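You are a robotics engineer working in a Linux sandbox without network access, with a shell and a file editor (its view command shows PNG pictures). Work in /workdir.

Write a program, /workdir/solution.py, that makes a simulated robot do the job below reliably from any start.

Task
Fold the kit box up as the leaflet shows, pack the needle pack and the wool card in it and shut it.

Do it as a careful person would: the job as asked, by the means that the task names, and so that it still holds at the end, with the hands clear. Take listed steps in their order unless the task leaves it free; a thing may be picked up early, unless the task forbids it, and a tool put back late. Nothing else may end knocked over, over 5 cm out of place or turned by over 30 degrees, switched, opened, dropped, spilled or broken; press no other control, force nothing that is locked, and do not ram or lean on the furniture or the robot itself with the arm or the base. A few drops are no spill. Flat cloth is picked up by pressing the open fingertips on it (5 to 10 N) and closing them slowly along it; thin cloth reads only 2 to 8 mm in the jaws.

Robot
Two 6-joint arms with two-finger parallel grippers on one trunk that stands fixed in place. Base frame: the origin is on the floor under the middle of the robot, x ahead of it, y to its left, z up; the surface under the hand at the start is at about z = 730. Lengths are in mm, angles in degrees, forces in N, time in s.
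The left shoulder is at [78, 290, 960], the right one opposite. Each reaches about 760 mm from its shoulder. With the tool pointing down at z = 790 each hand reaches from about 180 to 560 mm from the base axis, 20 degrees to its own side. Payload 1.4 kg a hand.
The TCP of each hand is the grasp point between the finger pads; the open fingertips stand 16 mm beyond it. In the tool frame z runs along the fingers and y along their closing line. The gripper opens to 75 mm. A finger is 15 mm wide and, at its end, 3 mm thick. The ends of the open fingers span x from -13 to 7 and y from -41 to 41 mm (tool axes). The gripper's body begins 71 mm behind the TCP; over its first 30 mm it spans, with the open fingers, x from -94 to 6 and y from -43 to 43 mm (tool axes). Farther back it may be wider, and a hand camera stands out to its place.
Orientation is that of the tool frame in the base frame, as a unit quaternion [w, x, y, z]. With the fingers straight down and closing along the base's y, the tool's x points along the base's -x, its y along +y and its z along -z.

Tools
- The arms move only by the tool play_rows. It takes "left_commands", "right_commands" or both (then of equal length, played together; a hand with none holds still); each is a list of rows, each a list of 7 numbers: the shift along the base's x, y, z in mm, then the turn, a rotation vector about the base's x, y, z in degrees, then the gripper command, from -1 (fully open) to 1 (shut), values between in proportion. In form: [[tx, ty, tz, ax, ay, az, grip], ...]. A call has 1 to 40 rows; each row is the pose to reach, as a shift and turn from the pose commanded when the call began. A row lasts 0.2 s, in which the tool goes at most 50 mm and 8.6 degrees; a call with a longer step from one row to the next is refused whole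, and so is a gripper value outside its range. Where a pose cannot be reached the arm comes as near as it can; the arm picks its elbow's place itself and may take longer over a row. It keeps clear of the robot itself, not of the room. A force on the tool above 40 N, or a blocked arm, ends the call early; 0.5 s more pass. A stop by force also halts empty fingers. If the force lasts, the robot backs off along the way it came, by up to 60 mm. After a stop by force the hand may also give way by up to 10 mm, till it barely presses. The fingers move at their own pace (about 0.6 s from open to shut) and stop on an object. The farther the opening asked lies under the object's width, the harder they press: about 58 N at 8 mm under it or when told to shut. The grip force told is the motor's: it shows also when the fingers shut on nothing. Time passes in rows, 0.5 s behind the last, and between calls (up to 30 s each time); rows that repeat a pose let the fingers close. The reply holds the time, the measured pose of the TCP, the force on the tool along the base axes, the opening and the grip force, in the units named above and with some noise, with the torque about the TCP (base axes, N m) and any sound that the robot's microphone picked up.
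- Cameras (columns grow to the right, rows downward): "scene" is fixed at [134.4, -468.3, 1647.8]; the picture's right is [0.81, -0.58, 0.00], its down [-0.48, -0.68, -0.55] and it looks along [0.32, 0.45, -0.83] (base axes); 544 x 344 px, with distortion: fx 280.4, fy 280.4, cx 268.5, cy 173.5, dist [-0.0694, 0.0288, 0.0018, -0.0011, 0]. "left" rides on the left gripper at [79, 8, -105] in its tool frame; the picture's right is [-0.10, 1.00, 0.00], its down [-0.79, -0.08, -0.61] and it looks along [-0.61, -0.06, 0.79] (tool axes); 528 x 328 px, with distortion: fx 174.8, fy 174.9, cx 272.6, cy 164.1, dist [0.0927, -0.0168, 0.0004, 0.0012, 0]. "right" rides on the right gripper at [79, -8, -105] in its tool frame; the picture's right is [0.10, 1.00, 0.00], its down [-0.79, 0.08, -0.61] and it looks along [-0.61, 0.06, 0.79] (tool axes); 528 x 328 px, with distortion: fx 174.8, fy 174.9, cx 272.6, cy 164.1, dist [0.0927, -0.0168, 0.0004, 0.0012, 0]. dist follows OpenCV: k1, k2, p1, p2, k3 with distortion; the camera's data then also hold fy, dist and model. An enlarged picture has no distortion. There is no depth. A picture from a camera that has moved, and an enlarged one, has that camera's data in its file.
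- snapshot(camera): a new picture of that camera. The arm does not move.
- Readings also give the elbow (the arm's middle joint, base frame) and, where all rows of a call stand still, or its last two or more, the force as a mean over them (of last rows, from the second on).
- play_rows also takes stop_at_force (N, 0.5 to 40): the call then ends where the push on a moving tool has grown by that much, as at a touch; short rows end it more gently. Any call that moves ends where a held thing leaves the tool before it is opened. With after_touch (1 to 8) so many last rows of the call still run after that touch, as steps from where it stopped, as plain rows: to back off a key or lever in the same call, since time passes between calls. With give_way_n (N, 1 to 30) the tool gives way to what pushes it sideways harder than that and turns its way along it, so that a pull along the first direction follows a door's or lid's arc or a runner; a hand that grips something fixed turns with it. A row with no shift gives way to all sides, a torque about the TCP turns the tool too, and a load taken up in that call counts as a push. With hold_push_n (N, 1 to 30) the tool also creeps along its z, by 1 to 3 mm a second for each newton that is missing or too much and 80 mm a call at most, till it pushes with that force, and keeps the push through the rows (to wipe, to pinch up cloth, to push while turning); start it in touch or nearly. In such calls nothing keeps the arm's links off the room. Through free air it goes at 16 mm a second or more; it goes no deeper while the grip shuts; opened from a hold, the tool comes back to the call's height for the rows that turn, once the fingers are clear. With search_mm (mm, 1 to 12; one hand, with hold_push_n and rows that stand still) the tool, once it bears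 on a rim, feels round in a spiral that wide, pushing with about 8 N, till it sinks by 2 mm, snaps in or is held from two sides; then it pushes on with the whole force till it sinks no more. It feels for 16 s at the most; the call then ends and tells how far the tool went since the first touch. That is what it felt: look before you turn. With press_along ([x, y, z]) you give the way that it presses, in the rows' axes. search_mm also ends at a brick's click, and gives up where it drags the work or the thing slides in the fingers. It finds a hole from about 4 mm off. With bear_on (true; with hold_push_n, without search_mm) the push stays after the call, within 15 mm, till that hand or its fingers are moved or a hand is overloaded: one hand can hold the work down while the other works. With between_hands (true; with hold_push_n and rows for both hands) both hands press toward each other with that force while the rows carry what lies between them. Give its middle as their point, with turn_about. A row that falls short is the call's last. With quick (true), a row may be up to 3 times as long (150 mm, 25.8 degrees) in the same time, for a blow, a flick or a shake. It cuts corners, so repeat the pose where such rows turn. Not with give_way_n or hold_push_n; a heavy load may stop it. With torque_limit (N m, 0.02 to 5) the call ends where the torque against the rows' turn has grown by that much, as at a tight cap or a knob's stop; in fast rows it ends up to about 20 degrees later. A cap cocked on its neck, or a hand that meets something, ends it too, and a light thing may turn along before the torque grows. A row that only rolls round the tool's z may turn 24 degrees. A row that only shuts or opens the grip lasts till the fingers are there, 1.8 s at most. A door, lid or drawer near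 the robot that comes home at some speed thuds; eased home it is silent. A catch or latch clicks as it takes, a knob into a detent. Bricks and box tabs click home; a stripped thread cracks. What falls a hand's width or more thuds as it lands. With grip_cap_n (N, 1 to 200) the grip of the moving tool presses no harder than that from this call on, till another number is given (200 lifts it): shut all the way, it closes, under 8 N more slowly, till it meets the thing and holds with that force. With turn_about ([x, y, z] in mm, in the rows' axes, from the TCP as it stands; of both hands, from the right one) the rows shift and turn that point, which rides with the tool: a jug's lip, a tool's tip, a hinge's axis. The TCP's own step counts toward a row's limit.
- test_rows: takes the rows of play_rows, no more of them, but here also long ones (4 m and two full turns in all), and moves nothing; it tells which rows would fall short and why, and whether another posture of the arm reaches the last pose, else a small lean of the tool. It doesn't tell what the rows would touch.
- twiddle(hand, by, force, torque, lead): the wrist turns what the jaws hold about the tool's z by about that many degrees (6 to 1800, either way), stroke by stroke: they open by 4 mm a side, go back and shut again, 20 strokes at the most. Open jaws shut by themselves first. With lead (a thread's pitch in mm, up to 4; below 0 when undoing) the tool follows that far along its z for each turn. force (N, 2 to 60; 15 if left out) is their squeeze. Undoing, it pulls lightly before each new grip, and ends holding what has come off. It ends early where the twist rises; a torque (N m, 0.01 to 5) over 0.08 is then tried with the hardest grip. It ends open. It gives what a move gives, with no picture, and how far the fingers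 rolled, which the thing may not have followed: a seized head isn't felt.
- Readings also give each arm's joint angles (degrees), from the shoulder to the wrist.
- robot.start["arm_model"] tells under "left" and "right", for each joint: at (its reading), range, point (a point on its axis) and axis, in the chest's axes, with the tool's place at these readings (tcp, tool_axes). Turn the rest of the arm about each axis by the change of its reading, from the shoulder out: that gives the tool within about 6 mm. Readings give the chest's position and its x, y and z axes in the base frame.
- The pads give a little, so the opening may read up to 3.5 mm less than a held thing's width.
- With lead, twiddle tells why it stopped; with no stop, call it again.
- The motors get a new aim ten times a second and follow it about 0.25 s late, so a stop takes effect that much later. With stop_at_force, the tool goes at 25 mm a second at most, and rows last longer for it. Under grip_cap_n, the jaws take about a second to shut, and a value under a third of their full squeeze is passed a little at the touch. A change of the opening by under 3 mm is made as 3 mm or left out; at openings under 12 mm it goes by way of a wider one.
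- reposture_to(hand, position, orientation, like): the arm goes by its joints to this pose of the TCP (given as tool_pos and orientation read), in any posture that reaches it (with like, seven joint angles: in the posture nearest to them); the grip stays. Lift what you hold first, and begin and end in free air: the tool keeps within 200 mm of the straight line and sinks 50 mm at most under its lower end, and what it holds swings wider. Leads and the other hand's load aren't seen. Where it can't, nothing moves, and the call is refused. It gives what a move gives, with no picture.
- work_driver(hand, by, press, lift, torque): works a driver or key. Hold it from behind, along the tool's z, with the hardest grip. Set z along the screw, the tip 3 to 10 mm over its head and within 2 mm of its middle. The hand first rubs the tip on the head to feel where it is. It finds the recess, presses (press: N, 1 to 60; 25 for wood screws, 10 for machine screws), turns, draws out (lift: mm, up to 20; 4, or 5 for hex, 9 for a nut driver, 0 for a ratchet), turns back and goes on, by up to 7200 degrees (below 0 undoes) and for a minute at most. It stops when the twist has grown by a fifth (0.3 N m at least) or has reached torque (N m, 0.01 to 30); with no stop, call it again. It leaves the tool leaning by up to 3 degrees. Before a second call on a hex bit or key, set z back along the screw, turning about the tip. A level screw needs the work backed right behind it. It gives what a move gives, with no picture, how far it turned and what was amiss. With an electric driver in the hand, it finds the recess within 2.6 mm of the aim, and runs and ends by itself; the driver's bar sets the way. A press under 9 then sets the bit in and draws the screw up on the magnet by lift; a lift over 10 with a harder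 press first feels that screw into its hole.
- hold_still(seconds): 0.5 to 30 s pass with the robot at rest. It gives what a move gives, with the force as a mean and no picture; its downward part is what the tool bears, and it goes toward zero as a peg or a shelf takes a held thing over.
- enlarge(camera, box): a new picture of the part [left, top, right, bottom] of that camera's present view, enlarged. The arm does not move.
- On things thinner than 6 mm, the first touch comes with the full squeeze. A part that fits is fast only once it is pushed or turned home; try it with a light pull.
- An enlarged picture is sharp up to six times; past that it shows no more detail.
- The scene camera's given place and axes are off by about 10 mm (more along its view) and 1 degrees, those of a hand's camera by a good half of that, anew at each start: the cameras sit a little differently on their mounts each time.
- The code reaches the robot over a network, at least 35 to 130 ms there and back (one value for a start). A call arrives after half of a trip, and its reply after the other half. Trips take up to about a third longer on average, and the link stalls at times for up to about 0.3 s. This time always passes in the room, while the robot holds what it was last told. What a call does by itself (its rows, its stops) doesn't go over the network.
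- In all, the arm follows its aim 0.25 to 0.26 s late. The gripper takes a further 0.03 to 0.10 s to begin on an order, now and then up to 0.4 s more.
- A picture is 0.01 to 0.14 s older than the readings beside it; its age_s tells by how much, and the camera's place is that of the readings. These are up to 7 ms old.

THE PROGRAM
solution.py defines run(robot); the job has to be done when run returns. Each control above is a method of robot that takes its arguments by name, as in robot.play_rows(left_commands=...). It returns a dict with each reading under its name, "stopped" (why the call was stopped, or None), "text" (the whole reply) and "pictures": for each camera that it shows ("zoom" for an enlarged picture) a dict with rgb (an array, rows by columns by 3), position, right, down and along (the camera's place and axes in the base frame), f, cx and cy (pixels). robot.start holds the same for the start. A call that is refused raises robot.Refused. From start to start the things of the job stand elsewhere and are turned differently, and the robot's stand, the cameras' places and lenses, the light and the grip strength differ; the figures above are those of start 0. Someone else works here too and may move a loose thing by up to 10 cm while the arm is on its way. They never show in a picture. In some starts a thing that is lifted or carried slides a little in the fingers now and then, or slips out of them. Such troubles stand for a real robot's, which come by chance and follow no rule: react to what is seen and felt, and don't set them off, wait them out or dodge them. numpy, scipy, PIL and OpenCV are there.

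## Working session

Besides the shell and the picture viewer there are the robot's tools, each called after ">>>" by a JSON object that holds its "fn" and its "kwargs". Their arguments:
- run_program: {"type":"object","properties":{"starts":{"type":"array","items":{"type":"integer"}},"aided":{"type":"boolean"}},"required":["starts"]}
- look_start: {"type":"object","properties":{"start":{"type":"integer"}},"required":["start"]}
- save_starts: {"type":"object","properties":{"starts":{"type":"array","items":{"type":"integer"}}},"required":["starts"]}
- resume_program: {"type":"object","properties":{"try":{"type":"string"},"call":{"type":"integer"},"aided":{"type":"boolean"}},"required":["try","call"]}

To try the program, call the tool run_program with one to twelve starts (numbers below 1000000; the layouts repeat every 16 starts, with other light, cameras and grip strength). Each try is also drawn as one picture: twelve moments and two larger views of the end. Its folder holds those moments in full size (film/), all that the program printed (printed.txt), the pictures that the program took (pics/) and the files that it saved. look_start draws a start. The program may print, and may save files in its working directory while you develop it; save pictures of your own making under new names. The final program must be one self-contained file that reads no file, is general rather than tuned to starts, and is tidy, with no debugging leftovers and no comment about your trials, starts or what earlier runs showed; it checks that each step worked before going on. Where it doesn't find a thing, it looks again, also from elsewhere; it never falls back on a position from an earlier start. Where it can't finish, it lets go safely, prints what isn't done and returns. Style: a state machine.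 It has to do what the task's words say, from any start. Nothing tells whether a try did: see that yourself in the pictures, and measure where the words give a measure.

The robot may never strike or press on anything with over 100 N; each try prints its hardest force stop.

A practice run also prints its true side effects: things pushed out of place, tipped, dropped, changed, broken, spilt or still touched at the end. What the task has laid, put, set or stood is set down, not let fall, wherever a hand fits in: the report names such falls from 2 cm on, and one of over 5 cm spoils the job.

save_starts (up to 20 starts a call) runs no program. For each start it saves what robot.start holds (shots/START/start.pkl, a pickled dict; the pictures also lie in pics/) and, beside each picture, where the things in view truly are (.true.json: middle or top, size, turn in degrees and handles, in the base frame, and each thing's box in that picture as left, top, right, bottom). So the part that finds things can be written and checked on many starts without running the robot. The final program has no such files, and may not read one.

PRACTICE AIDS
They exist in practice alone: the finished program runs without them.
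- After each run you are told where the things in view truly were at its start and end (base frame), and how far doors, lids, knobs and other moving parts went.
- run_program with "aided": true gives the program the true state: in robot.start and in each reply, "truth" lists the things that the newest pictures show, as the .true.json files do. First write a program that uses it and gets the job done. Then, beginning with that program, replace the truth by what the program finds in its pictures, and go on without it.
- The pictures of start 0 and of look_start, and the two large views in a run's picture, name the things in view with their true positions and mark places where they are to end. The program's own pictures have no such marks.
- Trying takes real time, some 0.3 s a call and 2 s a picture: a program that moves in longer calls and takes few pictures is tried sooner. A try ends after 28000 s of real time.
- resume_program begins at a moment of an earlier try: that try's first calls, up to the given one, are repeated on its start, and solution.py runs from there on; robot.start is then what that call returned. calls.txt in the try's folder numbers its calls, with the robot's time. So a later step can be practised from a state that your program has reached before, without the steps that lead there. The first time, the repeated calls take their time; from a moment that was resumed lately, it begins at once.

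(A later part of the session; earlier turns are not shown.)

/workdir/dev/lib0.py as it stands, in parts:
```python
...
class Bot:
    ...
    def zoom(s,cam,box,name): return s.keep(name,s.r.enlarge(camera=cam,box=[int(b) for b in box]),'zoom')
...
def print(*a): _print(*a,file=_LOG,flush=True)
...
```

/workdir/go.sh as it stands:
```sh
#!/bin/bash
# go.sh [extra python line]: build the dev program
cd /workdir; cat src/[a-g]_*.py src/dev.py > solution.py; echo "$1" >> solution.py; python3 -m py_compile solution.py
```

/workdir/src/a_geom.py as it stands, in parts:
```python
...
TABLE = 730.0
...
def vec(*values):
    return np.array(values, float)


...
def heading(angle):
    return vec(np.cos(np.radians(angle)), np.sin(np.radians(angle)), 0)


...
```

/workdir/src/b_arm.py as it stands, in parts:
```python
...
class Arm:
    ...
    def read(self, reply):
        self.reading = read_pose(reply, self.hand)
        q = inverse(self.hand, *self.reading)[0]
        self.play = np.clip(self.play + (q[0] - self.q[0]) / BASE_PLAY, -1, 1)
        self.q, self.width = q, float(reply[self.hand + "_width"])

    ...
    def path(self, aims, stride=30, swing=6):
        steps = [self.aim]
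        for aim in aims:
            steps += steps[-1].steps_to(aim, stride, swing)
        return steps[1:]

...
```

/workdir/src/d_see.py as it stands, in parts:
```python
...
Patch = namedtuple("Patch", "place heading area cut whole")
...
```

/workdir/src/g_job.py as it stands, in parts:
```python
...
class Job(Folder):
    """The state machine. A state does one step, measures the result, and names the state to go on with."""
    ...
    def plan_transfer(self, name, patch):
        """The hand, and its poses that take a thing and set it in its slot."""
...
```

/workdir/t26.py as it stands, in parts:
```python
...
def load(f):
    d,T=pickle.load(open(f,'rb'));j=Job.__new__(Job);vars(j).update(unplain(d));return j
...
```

```bash
cd /workdir && cat t26.py; cat mock.py | head -120; python3 - <<'E'
import json,glob
for n in range(16):
    d={}
    for f in glob.glob(f'/workdir/shots/{n}/**/*.true.json',recursive=True):
        j=json.load(open(f)); t=j['things'] if isinstance(j,dict) else j
        for x in t: d[x['name']]=x
    print(n,[(k,v.get('centre'),v.get('yaw')) for k,v in d.items() if not k.startswith('kit box ')])
E
```

```text
import os,sys
os.chdir('/tmp');exec(open('/workdir/solution.py').read().split('def run(robot):\n    global JOB')[0])
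def load(f):
    d,T=pickle.load(open(f,'rb'));j=Job.__new__(Job);vars(j).update(unplain(d));return j
if __name__=='__main__':
    j=load('/workdir/runs/072_start15/st_1006.0.pkl');box=j.box;hand='right';arm=j.arms[hand]
    flap=box.flap('inner wall',-20*box.away);along=np.cross(Z,flap.out)
    others=box.standing[np.linalg.norm(np.cross(box.standing-flap.point,along),axis=1)>58]
    for facing,tilt,roll in product((1,-1),(0,15,28),(38,33,28)):
        s=Stroke(flap,facing*along,tilt,roll,160,8)
        loaded=[s.opened,s.way[len(s.way)//2],s.way[-1],s.released];free=[s.opened.but(55*Z,force=(0,0,0)),s.clear]
        if min(arm.joints(a)[1] for a in loaded+free)>0:
            loaded=[arm.bearable(a) for a in loaded]
            print(facing,tilt,roll,round(arm.room(loaded+free)),[round(-a.force[2]) for a in loaded],[round(clearance(hand,a,others)) for a in(s.opened,s.released)])
"""dry run of solution.py on an ideal arm and a drawn world in which every expectation comes true. usage: mock.py start"""
import sys,pickle,json,glob,os,numpy as np,cv2,traceback
from scipy.spatial.transform import Rotation as Ro
N=int(sys.argv[1]);os.makedirs(f'/tmp/mk{N}',exist_ok=True);os.chdir(f'/tmp/mk{N}')
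G={};exec(compile(open('/workdir/solution.py').read(),'solution.py','exec'),G);globals().update({k:v for k,v in G.items() if k not in('log',)});log=G['log']
EDGE={9:160,1:190,2:200,4:190,5:190,6:200,11:205,7:255,12:245,13:230,15:255,0:300,3:300,10:310,8:330,14:295}[N]
class Robot:
    class Refused(Exception): pass
    def __init__(s):
        s.start=pickle.load(open(f'/workdir/shots/{N}/start.pkl','rb'));T={}
        for f in glob.glob(f'/workdir/shots/{N}/pics/*.true.json'):
            t=json.load(open(f));T.update({x['name']:x for x in(t['things'] if isinstance(t,dict) else t)})
        s.box=Box(*T['kit box']['centre'][:2],T['kit box']['yaw']);s.items={n:[vec(*T[n]['centre'][:2],730),T[n]['yaw']] for n in THINGS}
        s.r=dict(s.start,text='',stopped=None);s.n=0;s.seen=set();s.held={}
        s.V={h:View(Arm(h,s.start),s.start['pictures'][h],np.zeros((0,4))) for h in HANDS}
    def warn(s,what,val):
        st=[f for f in traceback.extract_stack() if f.filename=='solution.py' and f.name not in('play','move','move_both','w','run','work')];key='/'.join(f.name for f in st[-3:])
        if (key,what) not in s.seen: s.seen.add((key,what));log('    !!',what,round(val),key,st[-1].lineno)
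    def play_rows(s,left_commands=None,right_commands=None,**k):
        s.n+=1;P={h:read_pose(s.r,h) for h in HANDS};C={'left':left_commands,'right':right_commands};Q=dict(P);job=G['JOB']
        assert len(left_commands or right_commands)<=40
        free=any(f.name=='travel' for f in traceback.extract_stack())
        for i in range(len(left_commands or right_commands)):
            for h,c in C.items():
                if c: Q[h]=(P[h][0]+c[i][:3],turn(c[i][3:6])@P[h][1]);s.r[h+'_width']=max((1-c[i][6])*37.5,2.3)
            A={h:Aim(*Q[h],s.r[h+'_width'],np.zeros(3)) for h in Q};B={h:bulk(h,A[h]) for h in Q};g=gap(B['left'],B['right'])
            if g<-5: s.warn('arms gap',g)
            for h in Q:
                if not C[h]: continue
                q,room=inverse(h,*Q[h])
                if room<-1: s.warn(h+' limit '+str(q.round()),room)
                d=trunk_gap(h,B[h])
                if d<-2: s.warn(h+' near body',d)
                if free and job.box and 0<i<len(C[h])-4 and len(job.box.standing):
                    d=clearance(h,A[h],job.box.standing)
                    if d<-3: s.warn(h+' hits box',d)
                    if job.carrying:
                        d=min(cdist([Q[h][0]+Q[h][1]@b[:3]],job.box.standing).min()-b[3] for b in job.carrying)
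                        if d<4: s.warn(h+' load hits box',d)
        for h in Q:
            x,y,z,w=Ro.from_matrix(Q[h][1]).as_quat();s.r[h+'_tool_pos']=list(Q[h][0]);s.r[h+'_orientation']=[w,x,y,z]
            tip=Q[h][0]+16*Q[h][1][:,2];hd=bearing(Q[h][1][:,0])
            if h in s.held and s.r[h+'_width']>30: s.items[s.held.pop(h)]=[vec(*tip[:2],733 if job.state=='pack' else 730),hd]
            for n,(p,_) in s.items.items():
                if s.r[h+'_width']<5 and np.linalg.norm(tip-p)<25 and job.state in('pack','make_room'): s.held[h]=n
            if h in s.held: s.r[h+'_width']=THINGS[s.held[h]][1]-2
        s.r['time_s']=s.r['time_s']+.5+.2*len(left_commands or right_commands)
        return dict(s.r)
    def hold_still(s,**k): return dict(s.r)
    def snapshot(s,camera):
        v=s.V[camera];p,R=read_pose(s.r,camera);cam=(p+R@v.mount[0],R@v.mount[1]);K=2
        g=v.on_plane(np.dstack(np.indices((328,528))[::-1]),730,cam);im=np.where((g[...,:1]>EDGE),vec(200,200,200),vec(70,35,30)).repeat(K,0).repeat(K,1).astype('u1')
        im[v.drawn(s.box,cam,K)]=(190,150,105)
        def poly(P,c): cv2.fillConvexPoly(im,cv2.convexHull(((v.pixels(P,cam)+.5)*K-.5).round().astype('i4')),c)
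        for n,(c,a) in s.items.items():
            _,w,h,l=THINGS[n];P=c+vec(*product((-l/2,l/2),(-w/2,w/2),(0,h)))@turn(Z*a).T
            if ((P-cam[0])@cam[1][:,2]).min()>20 and s.box.angles['lid']<60: poly(P,(150,30,40) if 'wool' in n else(35,80,100))
        for k in(1,-1): poly(p+(vec((5.5,2.1,15.5),(0,0,5),(-55,0,-28),(-55,12,-28),(6,24,-48),(6,0,-70),(-90,0,-70))+(0,s.r[camera+'_width']/2,0))*(1,k,1)@R.T,(25,25,25))
        pic=dict(rgb=cv2.resize(im,(528,328),interpolation=cv2.INTER_AREA),position=cam[0],right=cam[1][:,0],down=cam[1][:,1],along=cam[1][:,2],f=v.f,cx=v.centre[0],cy=v.centre[1])
        return dict(s.r,pictures={camera:pic})
r=Robot();_look=Mover.look
def look(s,*a,**k):
    if s.state!='find_things': r.box=s.box
    return _look(s,*a,**k)
Mover.look=look
G['find_apexes']=lambda views:views[0].pixels(APEXES,views[0].mount)
G['run'](r);print('mock ok',r.n,'calls')
0 [('kit box', [518.0, 38.0, 731.0], 3.0), ('needle pack', [576.0, -267.0, 740.0], -43.0), ('wool card', [592.0, 423.0, 739.0], 131.0), ('thread reel', [627.0, -540.0, 751.0], -90.0), ('yellow t-shirt', [515.0, -810.0, 732.0], None)]
1 [('kit box', [404.0, 8.0, 731.0], 32.0), ('needle pack', [506.0, -290.0, 740.0], -146.0), ('wool card', [445.0, 330.0, 739.0], -92.0)]
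2 [('kit box', [402.0, -105.0, 731.0], 17.0), ('needle pack', [501.0, -377.0, 740.0], -116.0), ('wool card', [514.0, 271.0, 739.0], -162.0), ('thread reel', [527.0, -640.0, 751.0], -90.0), ('yellow t-shirt', [415.0, -910.0, 732.0], None)]
3 [('kit box', [504.0, -41.0, 731.0], 141.0), ('needle pack', [508.0, -380.0, 740.0], -32.0), ('wool card', [542.0, 315.0, 739.0], 175.0)]
4 [('kit box', [415.0, 18.0, 731.0], 20.0), ('needle pack', [502.0, -238.0, 740.0], 60.0), ('wool card', [431.0, 401.0, 739.0], 16.0), ('thread reel', [527.0, -540.0, 751.0], -90.0)]
5 [('kit box', [406.0, 194.0, 731.0], 174.0), ('needle pack', [484.0, -218.0, 740.0], 29.0), ('wool card', [430.0, 486.0, 739.0], 71.0), ('thread reel', [527.0, -440.0, 751.0], -90.0), ('yellow t-shirt', [415.0, -710.0, 732.0], None)]
6 [('kit box', [375.0, 128.0, 731.0], -3.0), ('needle pack', [472.0, -206.0, 740.0], -117.0), ('wool card', [490.0, 497.0, 739.0], -166.0)]
7 [('kit box', [437.0, -26.0, 731.0], -3.0), ('needle pack', [560.0, -330.0, 740.0], 102.0), ('wool card', [488.0, 358.0, 739.0], -7.0)]
8 [('kit box', [512.0, 70.0, 731.0], -173.0), ('needle pack', [659.0, -326.0, 740.0], 150.0), ('wool card', [578.0, 352.0, 739.0], -74.0), ('thread reel', [677.0, -540.0, 751.0], -90.0), ('yellow t-shirt', [565.0, -810.0, 732.0], None)]
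9 [('kit box', [368.0, 71.0, 731.0], 35.0), ('needle pack', [400.0, -234.0, 740.0], -7.0), ('wool card', [466.0, 472.0, 739.0], 154.0)]
10 [('kit box', [463.0, -15.0, 731.0], -11.0), ('needle pack', [587.0, -294.0, 740.0], -75.0), ('wool card', [600.0, 351.0, 739.0], -35.0)]
11 [('kit box', [416.0, -19.0, 731.0], 19.0), ('needle pack', [476.0, -303.0, 740.0], 166.0), ('wool card', [447.0, 360.0, 739.0], -44.0)]
12 [('kit box', [426.0, 23.0, 731.0], 11.0), ('needle pack', [486.0, -282.0, 740.0], 149.0), ('wool card', [454.0, 383.0, 739.0], 6.0), ('thread reel', [577.0, -540.0, 751.0], -90.0), ('yellow t-shirt', [465.0, -810.0, 732.0], None)]
13 [('kit box', [437.0, -40.0, 731.0], -7.0), ('needle pack', [436.0, -327.0, 740.0], -57.0), ('wool card', [612.0, 381.0, 739.0], -78.0)]
14 [('kit box', [452.0, -86.0, 731.0], -27.0), ('needle pack', [579.0, -345.0, 740.0], -76.0), ('wool card', [528.0, 324.0, 739.0], 37.0)]
15 [('kit box', [443.0, 50.0, 731.0], -23.0), ('needle pack', [490.0, -221.0, 740.0], -45.0), ('wool card', [515.0, 435.0, 739.0], -1.0)]
```

```bash
cd /workdir && ./go.sh && cat > t32.py <<'E'
import glob,sys
exec(open('/workdir/t26.py').read().split("if __name__")[0])
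L={0:((576,-267,-43),(592,423,131)),1:((506,-290,-146),(445,330,-92)),2:((501,-377,-116),(514,271,-162)),3:((508,-380,-32),(542,315,175)),4:((502,-238,60),(431,401,16)),5:((484,-218,29),(430,486,71)),6:((472,-206,-117),(490,497,-166)),7:((560,-330,102),(488,358,-7)),8:((659,-326,150),(578,352,-74)),9:((400,-234,-7),(466,472,154)),10:((587,-294,-75),(600,351,-35)),11:((476,-303,166),(447,360,-44)),12:((486,-282,149),(454,383,6)),13:((436,-327,-57),(612,381,-78)),14:((579,-345,-76),(528,324,37)),15:((490,-221,-45),(515,435,-1))}
def packstate(d):
    t=[l.split()[3] for l in open(d+'/calls_log.txt') if l.startswith('STATE pack')][0]
    return load(glob.glob(f'{d}/st_{float(t):.1f}.pkl')[0])
J=packstate('/workdir/runs/085_start23');M=packstate('/workdir/runs/085_start24')
Job.plan_transfer=Job.plan_transfer.__closure__[1].cell_contents if not callable(Job.plan_transfer.__closure__[0].cell_contents) else [c.cell_contents for c in Job.plan_transfer.__closure__ if c.cell_contents.__name__=='plan_transfer'][0]
if __name__=='__main__':
  for n,(a,b) in L.items():
    j=M if n in(3,5,8) else J;out=[]
    for name,(x,y,yaw) in (('needle pack',a),('wool card',b)):
        s=''
        for r,ang in [(0,0)]+[(100,k) for k in range(0,360,45)]:
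            p=vec(x,y,TABLE)+r*heading(ang)
            try: h,pick,put=j.plan_transfer(name,Patch(p,yaw,0,0,1));s+=f"{h[0]}{np.degrees(np.arccos(-pick.R[2,2])):02.0f} "
            except Trouble: s+='--- '
        out.append(s)
    print(n,*out,sep=' | ')
E
python3 t32.py
```

```text
0 | r10 r34 r31 r20 r10 r10 r10 r10 r30  | l30 --- --- l16 l10 l10 l10 l20 l31 
1 | r10 r20 r20 r10 r10 r10 r10 r10 r10  | l10 l10 l10 l10 l10 l10 l20 l10 l10 
2 | r10 r08 r10 r10 r10 r10 r10 r10 r08  | l10 l20 l20 l10 l10 l10 l16 l10 l30 
3 | r10 r20 r10 r10 r10 r10 r10 r10 r20  | l10 l30 l20 l10 l10 l10 l10 l10 l20 
4 | r10 r20 r20 r30 r20 r10 r10 r10 r10  | l10 l10 l10 l10 l10 l10 l10 l10 l10 
5 | r19 r20 r20 r00 r20 r31 r10 r10 r10  | l10 l10 l10 l10 l10 l10 l10 l10 l10 
6 | r10 r10 r30 r20 r10 r10 r10 r10 r10  | l10 l20 l30 l20 l10 l10 l10 l10 l10 
7 | r10 r25 r16 r10 r10 r10 r10 r10 r31  | l10 l20 l10 l10 l10 l10 l10 l10 l10 
8 | r30 --- --- r31 r20 r10 r20 r30 ---  | l00 --- --- l13 l10 l10 l10 l13 l25 
9 | r10 r10 r10 r10 r08 r00 r10 r10 r10  | l10 l20 l20 l10 l10 l10 l10 l10 l10 
10 | r20 --- r25 r08 r10 r10 r10 r20 r25  | l20 --- l34 l30 l10 l10 l10 l20 l31 
11 | r10 r10 r10 r10 r10 r10 r10 r10 r10  | l10 l10 l10 l10 l10 l10 l10 l20 l10 
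12 | r10 r20 r10 r10 r10 r10 r10 r10 r10  | l10 l10 l10 l10 l10 l10 l10 l10 l10 
13 | r10 r10 r10 r10 r10 r10 r10 r10 r10  | l08 --- --- l16 l10 l10 l10 l08 --- 
14 | r10 r34 r19 r20 r10 r10 r10 r20 r25  | l10 l30 l20 l10 l10 l10 l08 l30 l20 
15 | r10 r20 r20 r00 r00 r10 r10 r10 r10  | l10 l30 l30 l10 l10 l10 l10 l10 l20 
```

```bash
cd /workdir && grep -h NOTE runs/085_start*/log.txt | grep -v "blocked\|40 N\|click" | cut -c1-200; grep -B12 -A6 "NOTE lift_lid\|NOTE.*lift_lid" runs/085_start17/calls_log.txt | cut -c1-220
```

```text
  NOTE overlook/travel:1030  left hand out of reach, approached as far as the arm can: row 9 (row 9: the arm would meet the other arm; shor
  NOTE overlook/travel:1033  left hand out of reach, approached as far as the arm can: row 1 (row 1: the arm would meet the other arm; shor
  NOTE back_wall/lift_lid:1517  left hand out of reach, approached as far as the arm can: row 15 (row 15: the arm would meet the other arm; sh
  NOTE back_wall/lift_lid:1517  left hand out of reach, approached as far as the arm can: row 15 (row 15: the arm would meet the other arm; sh
  NOTE back_wall/lift_lid:1517  left hand out of reach, approached as far as the arm can: row 15 (row 15: the arm would meet the other arm; sh
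  NOTE lid_creases/stroke:1325 row 2 (left hand): the force on the tool passed its limit at 49 N (the readings are from after the stop); the commanded pose is now the measured one
  NOTE back_wall/lift_lid:1517  left hand out of reach, approached as far as the arm can: row 15 (row 15: the arm would meet the other arm; sh
  NOTE back_wall/lift_lid:1517  left hand out of reach, approached as far as the arm can: row 15 (row 15: the arm would meet the other arm; sh
  NOTE arrange/slide:1272  left hand out of reach, approached as far as the arm can: row 20 (row 20: the arm would meet the robot's body;
  NOTE slide/press:1230  right hand out of reach, approached as far as the arm can: row 2 (row 2: the arm would meet the other arm; sho
  see l (403,-34,3) err[ 2.3 -5.1 -1.1] lf=72/70 q0.87/306/2
STATE lid_creases 931 1944.1
== back_wall #931 t=1944.1 real=1001 [401, -29] 4.0 t0 fw=90 iw=97 lbe=91 lfe=90 llw=87 ls=90 lf=70 rbe=91 rfe=90 rlw=88 rs=89 wt=82
STATE back_wall 931 1944.1
   #932 lift_lid/travel:1030 l[-83.9 236.4  61.8] m[ 1.9 -1.4  1.3] w28 F1 L4 | [401, -29] 4.0 t0 wt=82
   #933 press/travel:1030 l[-84.3 236.8  61.5] m[ 2.3 -1.8  1.7] w28 F1 L3 r[   6.4 -287.5  139.2] m[0.4 1.8 0.4] w0 F2 L6 | [401, -29] 4.0 t0 wt=82
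   #934 press/travel:1030 l[-84.3 237.   61.4] m[ 2.3 -2.   1.8] w28 F1 L3 r[ 28.9 -34.9  11.3] m[ 1.1 -0.1 -0.3] w0 F1 L8 | [401, -29] 4.0 t0 wt=82
   #935 hold/press:1230 l[-84.4 237.   61.4] m[ 2.4 -2.   1.8] w28 F1 L3 r[ 23.8 -38.3  -2. ] m[6.2 3.3 5. ] w0 F11 L55 | [401, -29] 4.0 t0 wt=82
   #936 approach/travel:1030 l[-83.4 236.8  51.2] m[ 1.4 -1.8  2. ] w28 F0 L4 r[ 23.6 -37.8  -1.9] m[6.4 2.8 4.9] w0 F11 L55 | [401, -29] 4.0 t0 wt=82
   #937 approach/settle:418 l[-82.1 235.2  53.9] m[ 0.1 -0.3 -0.7] w28 F2 L9 r[ 23.6 -37.8  -1.9] m[6.4 2.8 4.9] w0 F11 L55 | [401, -29] 4.0 t0 wt=82
   #938 back_wall/lift_lid:1515 l[-82.8 223.1  23.1] m[ 0.8 -0.1  0.4] w28 F1 L3 r[ 23.6 -37.8  -1.9] m[6.4 2.8 4.9] w0 F12 L55 | [401, -29] 4.0 t0 wt=82
   #939 back_wall/lift_lid:1516 l[-81.2 222.6  22. ] m[-0.8  0.4  1.5] w2 F1 L4 r[ 23.4 -38.1  -1.9] m[6.6 3.1 4.9] w0 F10 L55 | [400, -29] 4.0 t0 wt=82
  NOTE back_wall/lift_lid:1517  left hand out of reach, approached as far as the arm can: row 15 (row 15: the arm would meet the other arm; sh
   #940 back_wall/lift_lid:1517 l[-83.4 164.  121.4] m[ 1.4 -9.4  4.3] w2 F3 L14 r[ 23.2 -38.1  -1.9] m[6.8 3.1 4.9] w0 F11 L55 | [400, -29] 4.0 t0 bw=37 l=11 wt=82
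   #941 back_wall/lift_lid:1518 l[-83.4 163.9 121.5] m[ 1.4 -9.3  4.2] w2 F4 L14 r[ 23.  -37.8  -1.9] m[7.  2.8 4.9] w0 F12 L55 | [400, -29] 5.0 t0 bw=38 l=11 wt=82
   #942 back_wall/lift_lid:1519 l[-82.  202.8  77.6] m[ 0.  -2.7  3.1] w2 F2 L9 r[ 23.1 -37.8  -1.9] m[6.9 2.8 4.9] w0 F11 L55 | [400, -29] 5.0 t0 bw=38 wt=82
   #943 lift_lid/let_go:1053 l[-82.9 204.5  78.1] m[ 0.9 -4.5  2.6] w22 F2 L10 r[ 23.  -37.8  -1.9] m[7.  2.8 4.9] w0 F11 L55 | [400, -29] 5.0 t0 bw=38 wt=82
   #944 lift_lid/let_go:1054 l[-82.6 203.6 122.7] m[ 0.6 -7.4  2.9] w22 F0 L17 r[ 23.  -37.8  -1.9] m[7.  2.8 4.9] w0 F11 L55 | [400, -29] 5.0 t0 bw=38 wt=82
   #945 lift_lid/lift:1048 l[-82.4 203.5 122.7] m[ 0.4 -7.3  2.9] w22 F1 L17 r[ 29.3 -33.7  71.8] m[ 0.7 -1.3  1.2] w0 F1 L9 | [400, -29] 5.0 t0 bw=38 wt=82
```

```bash
cd /workdir && python3 - <<'E'
import json
j=json.load(open('start0/pics/000_scene.true.json')) if __import__('os').path.exists('start0/pics/000_scene.true.json') else json.load(open(__import__('glob').glob('shots/0/pics/*scene*.true.json')[0]))
t=j['things'] if isinstance(j,dict) else j
if isinstance(j,dict): print({k:v for k,v in j.items() if k!='things'})
for x in t[:40]: print(json.dumps(x)[:330])
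E
ls v | head -50; ls *.png 2>/dev/null
```

```text
{'time_s': 0.0}
{"name": "kit box", "centre": [518.0, 38.0, 731.0], "size": [173.0, 153.0, 3.0], "yaw": 3.0, "tilt": 0, "foot_top_z": [730.0, 733.0], "box": [244, 142, 304, 190]}
{"name": "needle pack", "centre": [576.0, -267.0, 740.0], "size": [135.0, 36.0, 20.0], "yaw": -43.0, "tilt": 0, "foot_top_z": [730.0, 750.0], "box": [319, 205, 359, 221]}
{"name": "kit box inside", "top": [518.0, 39.0, 733.0], "size": [146.0, 116.0], "yaw": 3.0}
{"name": "wool card", "centre": [592.0, 423.0, 739.0], "size": [110.0, 51.0, 18.0], "yaw": 131.0, "tilt": 0, "foot_top_z": [730.0, 748.0], "box": [226, 95, 251, 107]}
{"name": "kit box left back ear", "centre": [401.0, 133.0, 731.0], "handles": [[410.0, 156.0, 731.0]], "moves": "turns", "axis": [1.0, 0.05, 0.0], "pivot": [402.0, 105.0, 731.0], "now": 0.0, "shut_open": [90.0, 0.0], "box": [229, 155, 244, 170]}
{"name": "kit box left lid wing", "centre": [406.0, 235.0, 731.0], "handles": [[390.0, 246.0, 731.0]], "moves": "turns", "axis": [-0.05, 1.0, 0.0], "pivot": [426.0, 232.0, 731.0], "now": 0.0, "shut_open": [90.0, 0.0], "box": [214, 135, 237, 155]}
{"name": "kit box left side", "centre": [406.0, 32.0, 731.0], "moves": "turns", "axis": [-0.05, 1.0, 0.0], "pivot": [432.0, 33.0, 731.0], "now": -0.0, "shut_open": [90.0, 0.0], "box": [234, 164, 268, 197]}
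{"name": "thread reel", "centre": [627.0, -540.0, 751.0], "size": [32.0, 32.0, 42.0], "yaw": -90.0, "tilt": 0, "foot_top_z": [730.0, 772.0]}
{"name": "kit box back wall", "centre": [513.0, 140.0, 731.0], "moves": "turns", "axis": [1.0, 0.05, 0.0], "pivot": [514.0, 114.0, 731.0], "now": -0.0, "shut_open": [90.0, 0.0], "box": [238, 135, 278, 163]}
{"name": "kit box lid", "centre": [508.0, 237.0, 731.0], "moves": "turns", "axis": [1.0, 0.05, 0.0], "pivot": [512.0, 165.0, 731.0], "now": 0.0, "shut_open": [90.0, 0.0], "box": [219, 116, 269, 155]}
{"name": "kit box left front ear", "centre": [412.0, -71.0, 731.0], "handles": [[423.0, -93.0, 731.0]], "moves": "turns", "axis": [-1.0, -0.05, 0.0], "pivot": [409.0, -41.0, 731.0], "now": -0.0, "shut_open": [90.0, 0.0], "box": [258, 190, 278, 206]}
{"name": "kit box lid flap", "centre": [503.0, 329.0, 731.0], "handles": [[502.0, 343.0, 731.0]], "moves": "turns", "axis": [1.0, 0.05, 0.0], "pivot": [504.0, 308.0, 731.0], "now": 0.0, "shut_open": [90.0, 0.0], "box": [217, 113, 249, 133]}
{"name": "yellow t-shirt", "centre": [515.0, -810.0, 732.0], "corners": [[603.0, -1019.0, 733.0], [603.0, -601.0, 733.0], [333.0, -676.0, 735.0], [333.0, -945.0, 732.0]], "top_z": 738.0, "own_corners": [[333.0, -945.0, 732.0], [333.0, -676.0, 735.0], [603.0, -601.0, 733.0], [603.0, -1019.0, 733.0]], "lies_open": 1.0, "neck": [67
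{"name": "kit box front wall", "centre": [523.0, -65.0, 731.0], "moves": "turns", "axis": [-1.0, -0.05, 0.0], "pivot": [522.0, -39.0, 731.0], "now": -0.0, "shut_open": [90.0, 0.0], "box": [269, 166, 313, 199]}
{"name": "kit box right lid wing", "centre": [609.0, 245.0, 731.0], "handles": [[624.0, 258.0, 731.0]], "moves": "turns", "axis": [0.05, -1.0, 0.0], "pivot": [590.0, 241.0, 731.0], "now": 0.0, "shut_open": [90.0, 0.0], "box": [251, 114, 271, 134]}
{"name": "kit box right back ear", "centre": [625.0, 145.0, 731.0], "handles": [[619.0, 167.0, 731.0]], "moves": "turns", "axis": [1.0, 0.05, 0.0], "pivot": [627.0, 116.0, 731.0], "now": 0.0, "shut_open": [90.0, 0.0], "box": [271, 130, 287, 142]}
a.png
b.png
fh0.png
fh1.png
fh2.png
fh3.png
fh4.png
fh5.png
fh6.png
fh7.png
fhz.png
fhz2.png
rect.png
```

View /workdir/start0/pics/000_scene.png

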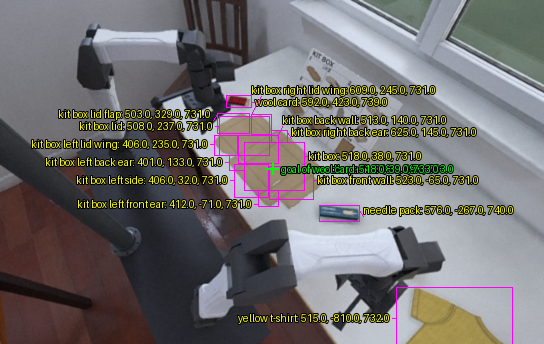

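```bash
cd /workdir && ls runs | head -12; ls runs/002*/pics runs/003*/pics | head -40
```

```text
002_start6
003_start9
004_start6
005_start6
006_start6
007_start15
008_start15
009_start15
009_start7
010_start15
011_start15
012_start15
runs/002_start6/pics:
000_left.json
000_left.png
000_right.json
000_right.png
000_scene.json
000_scene.png
001_zoom.json
001_zoom.png
002_zoom.json
002_zoom.png
003_zoom.json
003_zoom.png
004_zoom.json
004_zoom.png
005_zoom.json
005_zoom.png
006_zoom.json
006_zoom.png

runs/003_start9/pics:
000_left.json
000_left.png
000_right.json
000_right.png
000_scene.json
000_scene.png
003_zoom.json
003_zoom.png
004_left.json
004_left.png
007_zoom.json
007_zoom.png
008_left.json
008_left.png
012_zoom.json
012_zoom.png
013_left.json
013_left.png
017_zoom.json
```

```bash
cd /workdir && python3 - <<'E'
from PIL import Image
import glob
fs=sorted(glob.glob('runs/003_start9/pics/*zoom.png'))+sorted(glob.glob('runs/002_start6/pics/*zoom.png'))
print(fs,[Image.open(f).size for f in fs])
W=Image.new('RGB',(4*330,((len(fs)+3)//4)*210))
for i,f in enumerate(fs): W.paste(Image.open(f).resize((330,210)),((i%4)*330,(i//4)*210))
W.save('v/b.png')
E
```

```text
['runs/003_start9/pics/003_zoom.png', 'runs/003_start9/pics/007_zoom.png', 'runs/003_start9/pics/012_zoom.png', 'runs/003_start9/pics/017_zoom.png', 'runs/003_start9/pics/021_zoom.png', 'runs/003_start9/pics/023_zoom.png', 'runs/002_start6/pics/001_zoom.png', 'runs/002_start6/pics/002_zoom.png', 'runs/002_start6/pics/003_zoom.png', 'runs/002_start6/pics/004_zoom.png', 'runs/002_start6/pics/005_zoom.png', 'runs/002_start6/pics/006_zoom.png'] [(544, 346), (544, 346), (544, 346), (544, 346), (544, 346), (544, 346), (544, 346), (544, 346), (544, 346), (544, 346), (544, 346), (544, 346)]
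```

View /workdir/v/b.png

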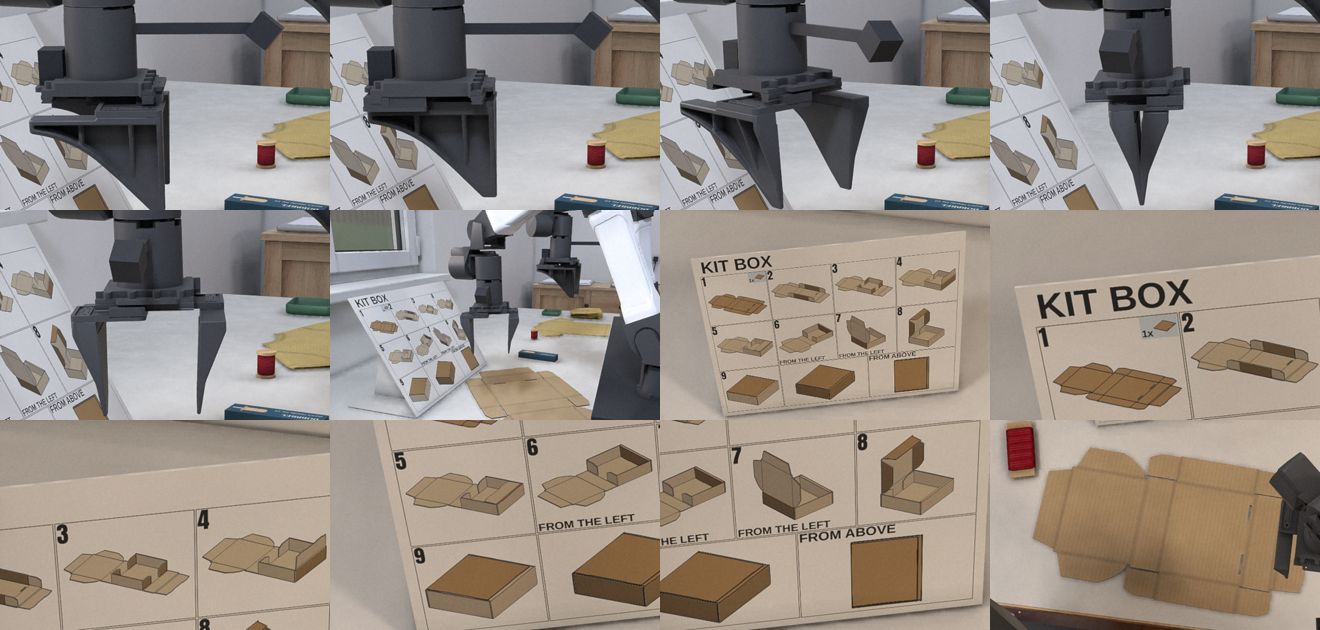

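```bash
cd /workdir && cp -r src src_v1 && for n in 17 23 24 26; do echo "-- $n"; sed -n '/== lid_creases/,/== pack/p' runs/085_start$n/log.txt | grep -v "NOTE\|TROUBLE" | cut -c1-130 | tail -n 22; done; grep "STATE lid_creases" runs/085_start2[346]/calls_log.txt | awk -F: '!s[$1]++'
```

```text
-- 17
  stroke rlw l cam+1 tilt0 roll45 d25 peak159 N23 room38
  see l (384,-53,4) err[ 1.8 -5.9 -1.7] rlw=90/88 q0.89/319/2
  stroke llw l cam+1 tilt0 roll33 d12 peak43 N23 room22
  see l (386,-55,4) err[ 5.  -6.8 -1.3] llw=16/16 q0.97/339/2
  stroke llw l cam+1 tilt0 roll33 d21 peak66 N23 room19
  see l (386,-54,3) err[ 5.  -7.4 -1.7] llw=33/32 q0.98/343/2
  stroke llw l cam+1 tilt0 roll39 d23 peak154 N23 room10
  see l (383,-54,4) err[ 2.1 -5.7 -1.4] llw=87/87 q0.98/410/2
  slide to (405,-30,3)
  see l (404,-33,3) err[ 4.1 -7.4 -1.3] q0.94/124/1
  stroke lf l cam-1 tilt0 roll33 d11 peak42 N23 room32
  see l (405,-31,2) err[ 5.3 -4.9 -1.9] lf=19/17 q0.97/388/2
  stroke lf l cam-1 tilt0 roll33 d24 peak72 N23 room31
  see l (405,-35,2) err[ 3.7 -5.7 -1.5] lf=35/33 q0.93/436/2
  stroke lf l cam-1 tilt0 roll33 d25 peak128 N23 room29
  see l (403,-34,3) err[ 2.3 -5.1 -1.1] lf=72/70 q0.87/306/2
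== back_wall #931 t=1944.1 real=1001 [401, -29] 4.0 t0 fw=90 iw=97 lbe=91 lfe=90 llw=87 ls=90 lf=70 rbe=91 rfe=90 rlw=88 rs=89 wt=
  lift_lid #931-945
  see l (404,-36,3) err[ 3.9 -7.5 -1.8] bw=9/11 l=2/-1 q0.92/335/2
  sweep_lid #953-968
  see l (404,-38,3) err[ 3.6 -8.5 -1.8] bw=42/42 l=-0/0 q0.89/379/2
== pack #975 t=2058.9 real=1050 [400, -29] 5.0 t0 bw=42 fw=90 iw=97 lbe=90 lfe=90 llw=87 ls=90 lf=69 rbe=91 rfe=90 rlw=88 rs=89 wt
-- 23
  slide to (420,-50,3)
  see l (426,-46,6) err[ 5.9 -0.1 -0. ] q1.00/155/1
  stroke llw l cam+1 tilt0 roll33 d10 peak40 N23 room18
  see l (424,-45,6) err[ 4.4  0.8 -0.4] llw=14/15 q0.95/452/2
  stroke llw l cam+1 tilt0 roll33 d21 peak64 N23 room16
  see l (425,-47,5) err[5.9 0.1 0.3] llw=29/30 q0.97/382/2
  stroke llw l cam+1 tilt15 roll45 d22 peak156 N23 room4
  see l (423,-48,5) err[ 2.9  0.4 -0.4] llw=89/89 q0.99/398/2
  stroke lf l cam-1 tilt0 roll33 d11 peak42 N23 room29
  see l (425,-50,5) err[ 5.2  0.3 -0.4] lf=16/16 q0.99/439/2
  slide to (405,-30,3)
  see l (411,-34,3) err[ 6.  -0.   0.4] q1.00/191/1
  stroke lf l cam-1 tilt0 roll33 d23 peak68 N23 room31
  see l (410,-36,3) err[ 3.9  0.3 -0.6] lf=31/31 q1.00/448/2
  stroke lf l cam-1 tilt0 roll33 d24 peak128 N23 room31
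  see l (409,-37,3) err[ 3.4 -1.3 -0.6] lf=68/68 q0.95/544/2
== back_wall #937 t=1902.3 real=1003 [406, -36] 4.0 t0 fw=90 iw=98 lbe=91 lfe=90 llw=89 ls=90 lf=68 rbe=90 rfe=90 rlw=87 rs=90 wt=
  lift_lid #937-951
  see l (409,-36,4) err[ 3.9 -0.5 -0. ] bw=12/12 l=-0/-1 q0.96/334/2
  sweep_lid #958-976
  see l (409,-36,4) err[ 4.3 -0.3 -0.1] bw=43/42 l=-2/0 q0.96/327/2
== pack #983 t=2016.6 real=1055 [405, -36] 4.0 t0 bw=42 fw=90 iw=98 lbe=91 lfe=90 llw=89 ls=90 lf=68 rbe=90 rfe=90 rlw=87 rs=89 wt
-- 24
  stroke rlw r cam+1 tilt0 roll33 d10 peak40 N23 room4
  see r (482,49,176) err[10.8 -3.6 -0.1] rlw=16/18 q0.92/607/3
  stroke rlw r cam+1 tilt15 roll33 d22 peak66 N23 room11
  see r (482,50,176) err[11.5 -3.2 -0.8] rlw=32/34 q0.92/429/2
  stroke rlw r cam+1 tilt28 roll39 d23 peak154 N23 room5
  see r (483,47,175) err[12.4 -6.  -1.5] rlw=80/80 q0.90/377/2
  stroke rlw r cam-1 tilt0 roll28 d44 peak167 N23 room6
  see r (484,52,175) err[12.9 -1.3 -1.7] rlw=98/96 q0.96/293/2
  slide to (412,30,177)
  see r (420,32,175) err[ 9.4 -0.4 -0.8] q0.93/97/1
  stroke lf r cam-1 tilt0 roll33 d10 peak40 N23 room33
  see r (420,30,176) err[ 8.2 -3.5 -0.4] lf=20/18 q0.93/212/2
  stroke lf r cam-1 tilt0 roll33 d24 peak73 N23 room31
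  see r (423,32,175) err[10.7 -3.6 -0.6] lf=35/34 q0.91/249/2
  stroke lf r cam-1 tilt0 roll33 d25 peak128 N23 room29
  see r (421,32,175) err[ 9.2 -3.3 -0.6] lf=74/72 q0.98/233/2
== back_wall #966 t=2000.9 real=1017 [412, 35] 176.0 t0 fw=90 iw=96 lbe=91 lfe=90 llw=88 ls=89 lf=72 rbe=90 rfe=90 rlw=96 rs=89 wt
  lift_lid #966-979
  see r (424,34,174) err[11.6 -1.3 -1.7] bw=12/13 l=1/-1 q0.88/229/2
  sweep_lid #985-999
  see r (425,34,175) err[12.5 -0.6 -1.1] bw=42/42 l=-2/0 q0.92/301/2
== pack #1006 t=2112.5 real=1064 [412, 35] 176.0 t0 bw=42 fw=90 iw=96 lbe=91 lfe=90 llw=88 ls=89 lf=72 rbe=90 rfe=90 rlw=90 rs=89 
-- 26
  stroke llw l cam-1 tilt0 roll33 d21 peak63 N23 room5
  see l (470,-47,2) err[8.4 8.6 1.4] llw=28/30 q0.94/466/2
  stroke llw l cam+1 tilt28 roll39 d22 peak91 N23 room7
  see l (470,-48,2) err[8.5 8.3 1.4] llw=39/41 q0.94/440/2
  stroke llw l cam+1 tilt28 roll39 d26 peak157 N23 room4
  see l (468,-48,3) err[6.5 7.6 1.6] llw=87/86 q0.97/348/2
  slide to (412,-30,3)
  see l (422,-28,5) err[7.7 7.4 1.1] q0.97/221/1
  stroke lf l cam-1 tilt0 roll33 d10 peak40 N23 room34
  see l (421,-27,5) err[6.8 7.9 1.1] lf=17/16 q0.98/443/2
  stroke lf l cam-1 tilt0 roll33 d23 peak69 N23 room32
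  see l (422,-30,5) err[8.1 7.9 1.2] lf=31/30 q0.97/386/2
  stroke lf l cam-1 tilt0 roll33 d24 peak88 N23 room31
  see l (422,-32,5) err[8.3 4.7 1.1] lf=54/54 q0.97/549/2
  stroke lf l cam-1 tilt0 roll33 d34 peak128 N23 room28
  see l (423,-31,5) err[8.  5.7 1.3] lf=81/82 q0.98/445/2
== back_wall #921 t=1830.9 real=1027 [415, -37] 4.0 t0 fw=90 iw=98 lbe=91 lfe=90 llw=86 ls=89 lf=82 rbe=91 rfe=90 rlw=95 rs=90 wt=
  lift_lid #921-937
  see l (422,-30,5) err[6.6 6.7 1.1] bw=13/13 l=-0/-1 q0.96/446/2
  sweep_lid #945-956
  see l (423,-30,5) err[7.9 7.  1.3] bw=42/42 l=-1/0 q0.93/409/2
== pack #963 t=1939.5 real=1078 [415, -37] 4.0 t0 bw=42 fw=90 iw=98 lbe=91 lfe=90 llw=86 ls=89 lf=82 rbe=91 rfe=90 rlw=95 rs=90 wt
runs/085_start23/calls_log.txt:STATE lid_creases 649 1378.1
runs/085_start24/calls_log.txt:STATE lid_creases 672 1424.9
runs/085_start26/calls_log.txt:STATE lid_creases 597 1247.6
```

```bash
cd /workdir && sed -n '/lift_lid #/,/STATE pack/p' runs/085_start23/calls_log.txt | cut -c1-200 | head -30; sed -n '/== front_wall/,/== wall_top/p' runs/085_start23/calls_log.txt | grep -A14 "pull_front/travel" | cut -c1-200 | head -24; cat ed.py cl.sh lk.sh
```

```text
  lift_lid #937-951
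   #952 park/travel:1030 l[-81.8 197.8 123.4] m[-0.2 -1.6  2.2] w22 F1 L9 r[ -28.9 -324.   164.2] m[0.1 0.8 1.7] w75 F2 L5 | [405, -36] 4.0 t0 bw=12 wt=81
   #953 park/travel:1030 l[-81.3 198.  123.6] m[-0.7 -1.8  2. ] w22 F1 L8 | [405, -36] 4.0 t0 bw=12 wt=81
   #954 look/travel:1030 l[-67.1  57.5  91.1] m[ 0.3  1.2 -0.3] w75 F3 L4 | [405, -36] 4.0 t0 bw=12 wt=81
   #955 look/travel:1030 l[-60.3  37.8  87.1] m[0.6 0.2 0.6] w75 F2 L4 | [405, -36] 4.0 t0 bw=12 wt=81
   #957 look/travel:1030 l[-52.6 116.5  87.9] m[ 1.5 -0.3 -0.4] w75 F2 L2 | [405, -36] 4.0 t0 bw=12 wt=81
  see l (409,-36,4) err[ 3.9 -0.5 -0. ] bw=12/12 l=-0/-1 q0.96/334/2
STATE back_wall 958 1956.4
   #959 sweep_lid/travel:1030 l[-17.4 284.4 102.3] m[ 2.4 -1.9  0.6] w0 F1 L4 | [405, -36] 4.0 t0 bw=12 wt=81
   #960 press/travel:1030 l[-17.7 284.4 102.1] m[ 2.7 -1.9  0.7] w0 F0 L4 r[  -6.9 -269.1  131.8] m[ 1.4  2.7 -1.1] w0 F1 L8 | [405, -36] 4.0 t0 bw=12 wt=81
   #961 press/travel:1030 l[-18.2 284.6 101.9] m[ 3.2 -2.1  1. ] w0 F1 L4 r[ -2.7 -13.6   9.4] m[2.7 3.6 1.6] w0 F1 L6 | [405, -36] 4.0 t0 bw=12 wt=81
   #962 press/settle:418 l[-18.1 284.7 101.8] m[ 3.1 -2.3  1.1] w0 F0 L4 r[ 1.9 -8.4 11.1] m[-1.9 -1.6 -0.1] w0 F1 L5 | [405, -36] 4.0 t0 bw=12 wt=81
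   #963 press/settle:418 l[-18.1 284.8 101.8] m[ 3.1 -2.3  1.1] w0 F2 L4 r[ 1.9 -9.2 11.5] m[-1.9 -0.8 -0.5] w0 F1 L2 | [405, -36] 4.0 t0 bw=12 wt=81
   #964 press/settle:418 l[-18.2 284.8 101.8] m[ 3.2 -2.3  1.1] w0 F1 L4 r[ -5.3 -13.2   7.4] m[5.3 3.2 3.6] w0 F2 L4 | [405, -36] 4.0 t0 bw=12 wt=81
   #965 press/settle:418 l[-18.2 284.8 101.7] m[ 3.2 -2.3  1.2] w0 F1 L4 r[ 6.4 -8.8 14.1] m[-6.4 -1.2 -3.1] w0 F0 L4 | [405, -36] 4.0 t0 bw=12 wt=81
   #966 hold/press:1230 l[-18.3 284.7 101.7] m[ 3.3 -2.3  1.2] w0 F0 L4 r[  4.2 -12.7   1. ] m[-4.2  2.7  2. ] w0 F10 L54 | [405, -36] 4.0 t0 bw=12 wt=81
   #967 approach/travel:1030 l[-20.9 284.4  17.7] m[ 5.9 -2.   3.4] w0 F1 L3 r[  3.9 -12.5   1. ] m[-3.9  2.5  2. ] w0 F10 L54 | [405, -36] 4.0 t0 bw=12 wt=81
   #968 approach/settle:418 l[-10.1 284.6  22.1] m[-4.9 -2.1 -0.9] w0 F2 L6 r[  3.9 -12.5   1. ] m[-3.9  2.5  2. ] w0 F10 L54 | [405, -36] 4.0 t0 bw=12 wt=81
   #969 approach/settle:418 l[-16.6 281.   20. ] m[1.6 1.5 1.2] w0 F1 L8 r[  3.9 -12.5   1. ] m[-3.9  2.5  2. ] w0 F10 L54 | [405, -36] 4.0 t0 bw=12 wt=81
   #970 approach/settle:418 l[-10.6 282.5  23.5] m[-4.4  0.  -2.3] w0 F2 L8 r[  4.1 -12.7   1. ] m[-4.1  2.7  2. ] w0 F9 L54 | [405, -36] 4.0 t0 bw=12 wt=81
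   #971 approach/settle:418 l[-19.1 280.2  21.4] m[ 4.1  2.3 -0.2] w0 F1 L3 r[  4.1 -12.7   1. ] m[-4.1  2.7  2. ] w0 F10 L54 | [405, -36] 4.0 t0 bw=12 wt=81
   #972 back_wall/sweep_lid:1539 l[-21.   52.4 176.5] m[ 6.   3.6 -2.6] w0 F3 L6 r[  4.3 -12.5   0.8] m[-4.3  2.5  2.2] w0 F10 L50 | [405, -36] 4.0 t0 bw=90 l=10 wt=81
   #973 back_wall/sweep_lid:1540 l[-20.7  51.8 176.7] m[ 5.7  4.2 -2.8] w0 F2 L6 r[  4.2 -12.5   0.8] m[-4.2  2.5  2.2] w0 F11 L50 | [405, -36] 4.0 t0 bw=90 l=10 wt=81
   #974 back_wall/sweep_lid:1541 l[-19.4 212.4 106.7] m[ 4.4  4.5 -0. ] w0 F1 L4 r[  4.3 -12.8   0.8] m[-4.3  2.8  2.2] w0 F10 L52 | [405, -36] 4.0 t0 bw=90 wt=81
   #975 back_wall/sweep_lid:1542 l[-16.7 254.7 106.5] m[1.7 2.2 0.2] w0 F1 L1 r[  4.2 -12.5   0.8] m[-4.2  2.5  2.2] w0 F11 L52 | [405, -36] 4.0 t0 bw=42 wt=81
   #976 sweep_lid/lift:1048 l[-16.4 255.2 106.5] m[1.4 1.7 0.2] w0 F1 L1 r[  3.6 -10.7  77.1] m[-3.6  0.7 -4.1] w0 F1 L9 | [405, -36] 4.0 t0 bw=42 wt=81
  sweep_lid #958-976
   #977 park/travel:1030 l[-16.  255.2 106.6] m[1.  1.8 0.1] w0 F1 L1 r[ -22.8 -294.8  152. ] m[-0.3  2.   0.9] w75 F1 L7 | [405, -36] 4.0 t0 bw=42 wt=81
   #978 park/travel:1030 l[-15.8 255.2 106.6] m[0.8 1.7 0.1] w0 F1 L1 | [405, -36] 4.0 t0 bw=42 wt=81
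   #979 look/travel:1030 l[-61.   35.5  93.7] m[ 0.8 -0.7  2.3] w75 F0 L4 | [405, -36] 4.0 t0 bw=42 wt=81
   #546 pull_front/travel:1030 r[ -19.7 -176.1   57.3] m[-0.3 -1.7  0.3] w30 F1 L6 | [405, -53] 2.0 t0 iw=22
   #547 press/travel:1030 l[ 35.8 367.  146. ] m[-1.7 -2.7 -1.9] w0 F3 L6 r[ -19.8 -176.3   57.1] m[-0.2 -1.5  0.5] w30 F1 L6 | [405, -53] 2.0 t0 iw=22
   #548 press/travel:1030 l[ 0.4 44.9 77.5] m[-1.5 -4.2 -2.2] w0 F3 L9 r[ -19.9 -176.4   56.9] m[-0.1 -1.4  0.7] w30 F1 L5 | [405, -53] 2.0 t0 iw=22
   #549 press/travel:1030 l[-0.5 46.7 15.1] m[ 0.5 -1.7 -4.1] w0 F1 L11 r[ -19.9 -176.4   56.9] m[-0.1 -1.4  0.7] w30 F1 L5 | [405, -53] 2.0 t0 iw=22
   #550 press/settle:418 l[ 3.  44.3  9.7] m[-3.   0.7  1.3] w0 F3 L6 r[ -19.9 -176.4   56.9] m[-0.1 -1.4  0.7] w30 F0 L5 | [405, -53] 2.0 t0 iw=22
   #551 press/settle:418 l[-2.8 47.6  6.7] m[ 2.8 -2.6  4.3] w0 F3 L5 r[ -19.9 -176.4   56.9] m[-0.1 -1.4  0.7] w30 F1 L5 | [405, -53] 2.0 t0 iw=22
   #552 press/settle:418 l[ 1.  44.2 13. ] m[-1.   0.8 -2. ] w0 F2 L9 r[ -19.9 -176.4   56.8] m[-0.1 -1.4  0.8] w30 F1 L5 | [405, -53] 2.0 t0 iw=22
   #553 press/settle:418 l[-0.8 45.5 11.3] m[ 0.8 -0.5 -0.3] w0 F2 L4 r[ -19.9 -176.4   56.8] m[-0.1 -1.4  0.8] w30 F1 L5 | [405, -53] 2.0 t0 iw=22
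   #554 hold/press:1230 l[-2.4 49.8 -0.4] m[ 2.4 -4.8  3.4] w0 F13 L78 r[ -19.9 -176.4   56.8] m[-0.1 -1.4  0.8] w30 F1 L5 | [405, -53] 2.0 t0 iw=22
   #555 approach/travel:1030 l[-2.3 49.7 -0.4] m[ 2.3 -4.7  3.4] w0 F14 L78 r[ -19.6 -177.1   31.3] m[-0.4 -0.7 -2.2] w30 F1 L8 | [405, -53] 2.0 t0 iw=22
   #556 approach/settle:418 l[-2.3 49.7 -0.4] m[ 2.3 -4.7  3.4] w0 F15 L78 r[ -20.1 -178.4   28.8] m[0.1 0.6 0.3] w30 F2 L3 | [405, -53] 2.0 t0 iw=22
   #557 front_wall/pull_front:1401 l[-2.3 49.7 -0.4] m[ 2.3 -4.7  3.4] w0 F15 L78 r[ -18.  -164.    11.2] m[-2.   0.3 -0.2] w30 F3 L10 | [405, -53] 2.0 t0 iw=22
   #558 front_wall/pull_front:1403 l[-2.2 49.7 -0.4] m[ 2.2 -4.7  3.4] w0 F13 L78 r[ -18.5 -153.4   20.7] m[ -1.5 -10.3  -9.7] w3 F9 L18 | [405, -53] 2.0 t0 iw=42 wt=3
   #559 front_wall/pull_front:1407 l[-2.4 49.8 -0.5] m[ 2.4 -4.8  3.5] w0 F17 L78 r[ -18.3 -151.5   24.3] m[-1.7  2.1 -3.6] w2 F5 L5 | [405, -53] 2.0 t0 iw=43 wt=8
   #560 front_wall/pull_front:1410 l[-2.4 49.8 -0.7] m[ 2.4 -4.8  3.7] w0 F15 L78 r[ -16.7 -129.1   27.8] m[-3.3  2.4  2.7] w2 F4 L20 | [406, -52] 3.0 t0 fw=22 iw=39 wt=8
def sub(f,a,b):
    f='/workdir/src/'+f+'.py';s=open(f).read();assert s.count(a)==1,(f,a,s.count(a));open(f,'w').write(s.replace(a,b))
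def between(f,a,b,new):
    f='/workdir/src/'+f+'.py';s=open(f).read();assert s.count(a)==1,(f,a,s.count(a));i=s.index(a);j=s.index(b,i+1);open(f,'w').write(s[:i]+new+s[j:])
#!/bin/bash
# cl.sh RUN from to [pattern-to-drop]
awk -v a=$2 -v b=$3 '{if(match($0,/^ +#[0-9]+/)){n=substr($1,2)+0}; if(n>=a&&n<=b)print}' /workdir/runs/$1*/calls_log.txt | grep -v "${4:-settle\|travel}" | sed 's/  */ /g;s/\[ /[/g;s/ \]/]/g;s/^ //;s/ [a-z_<>]*\// /' | cut -c1-200
# lk.sh RUN from to : calls without the holder
./cl.sh $1 $2 $3 | sed -E 's/ ?[lr]\[[-0-9. ]*\] m\[[-0-9. ]*\] w0 F(1|2)[0-9] L[0-9]+//; s/\| \[[-0-9, ]*\] [-0-9.]* t0//; s/ [a-z_]*:/ /'
```

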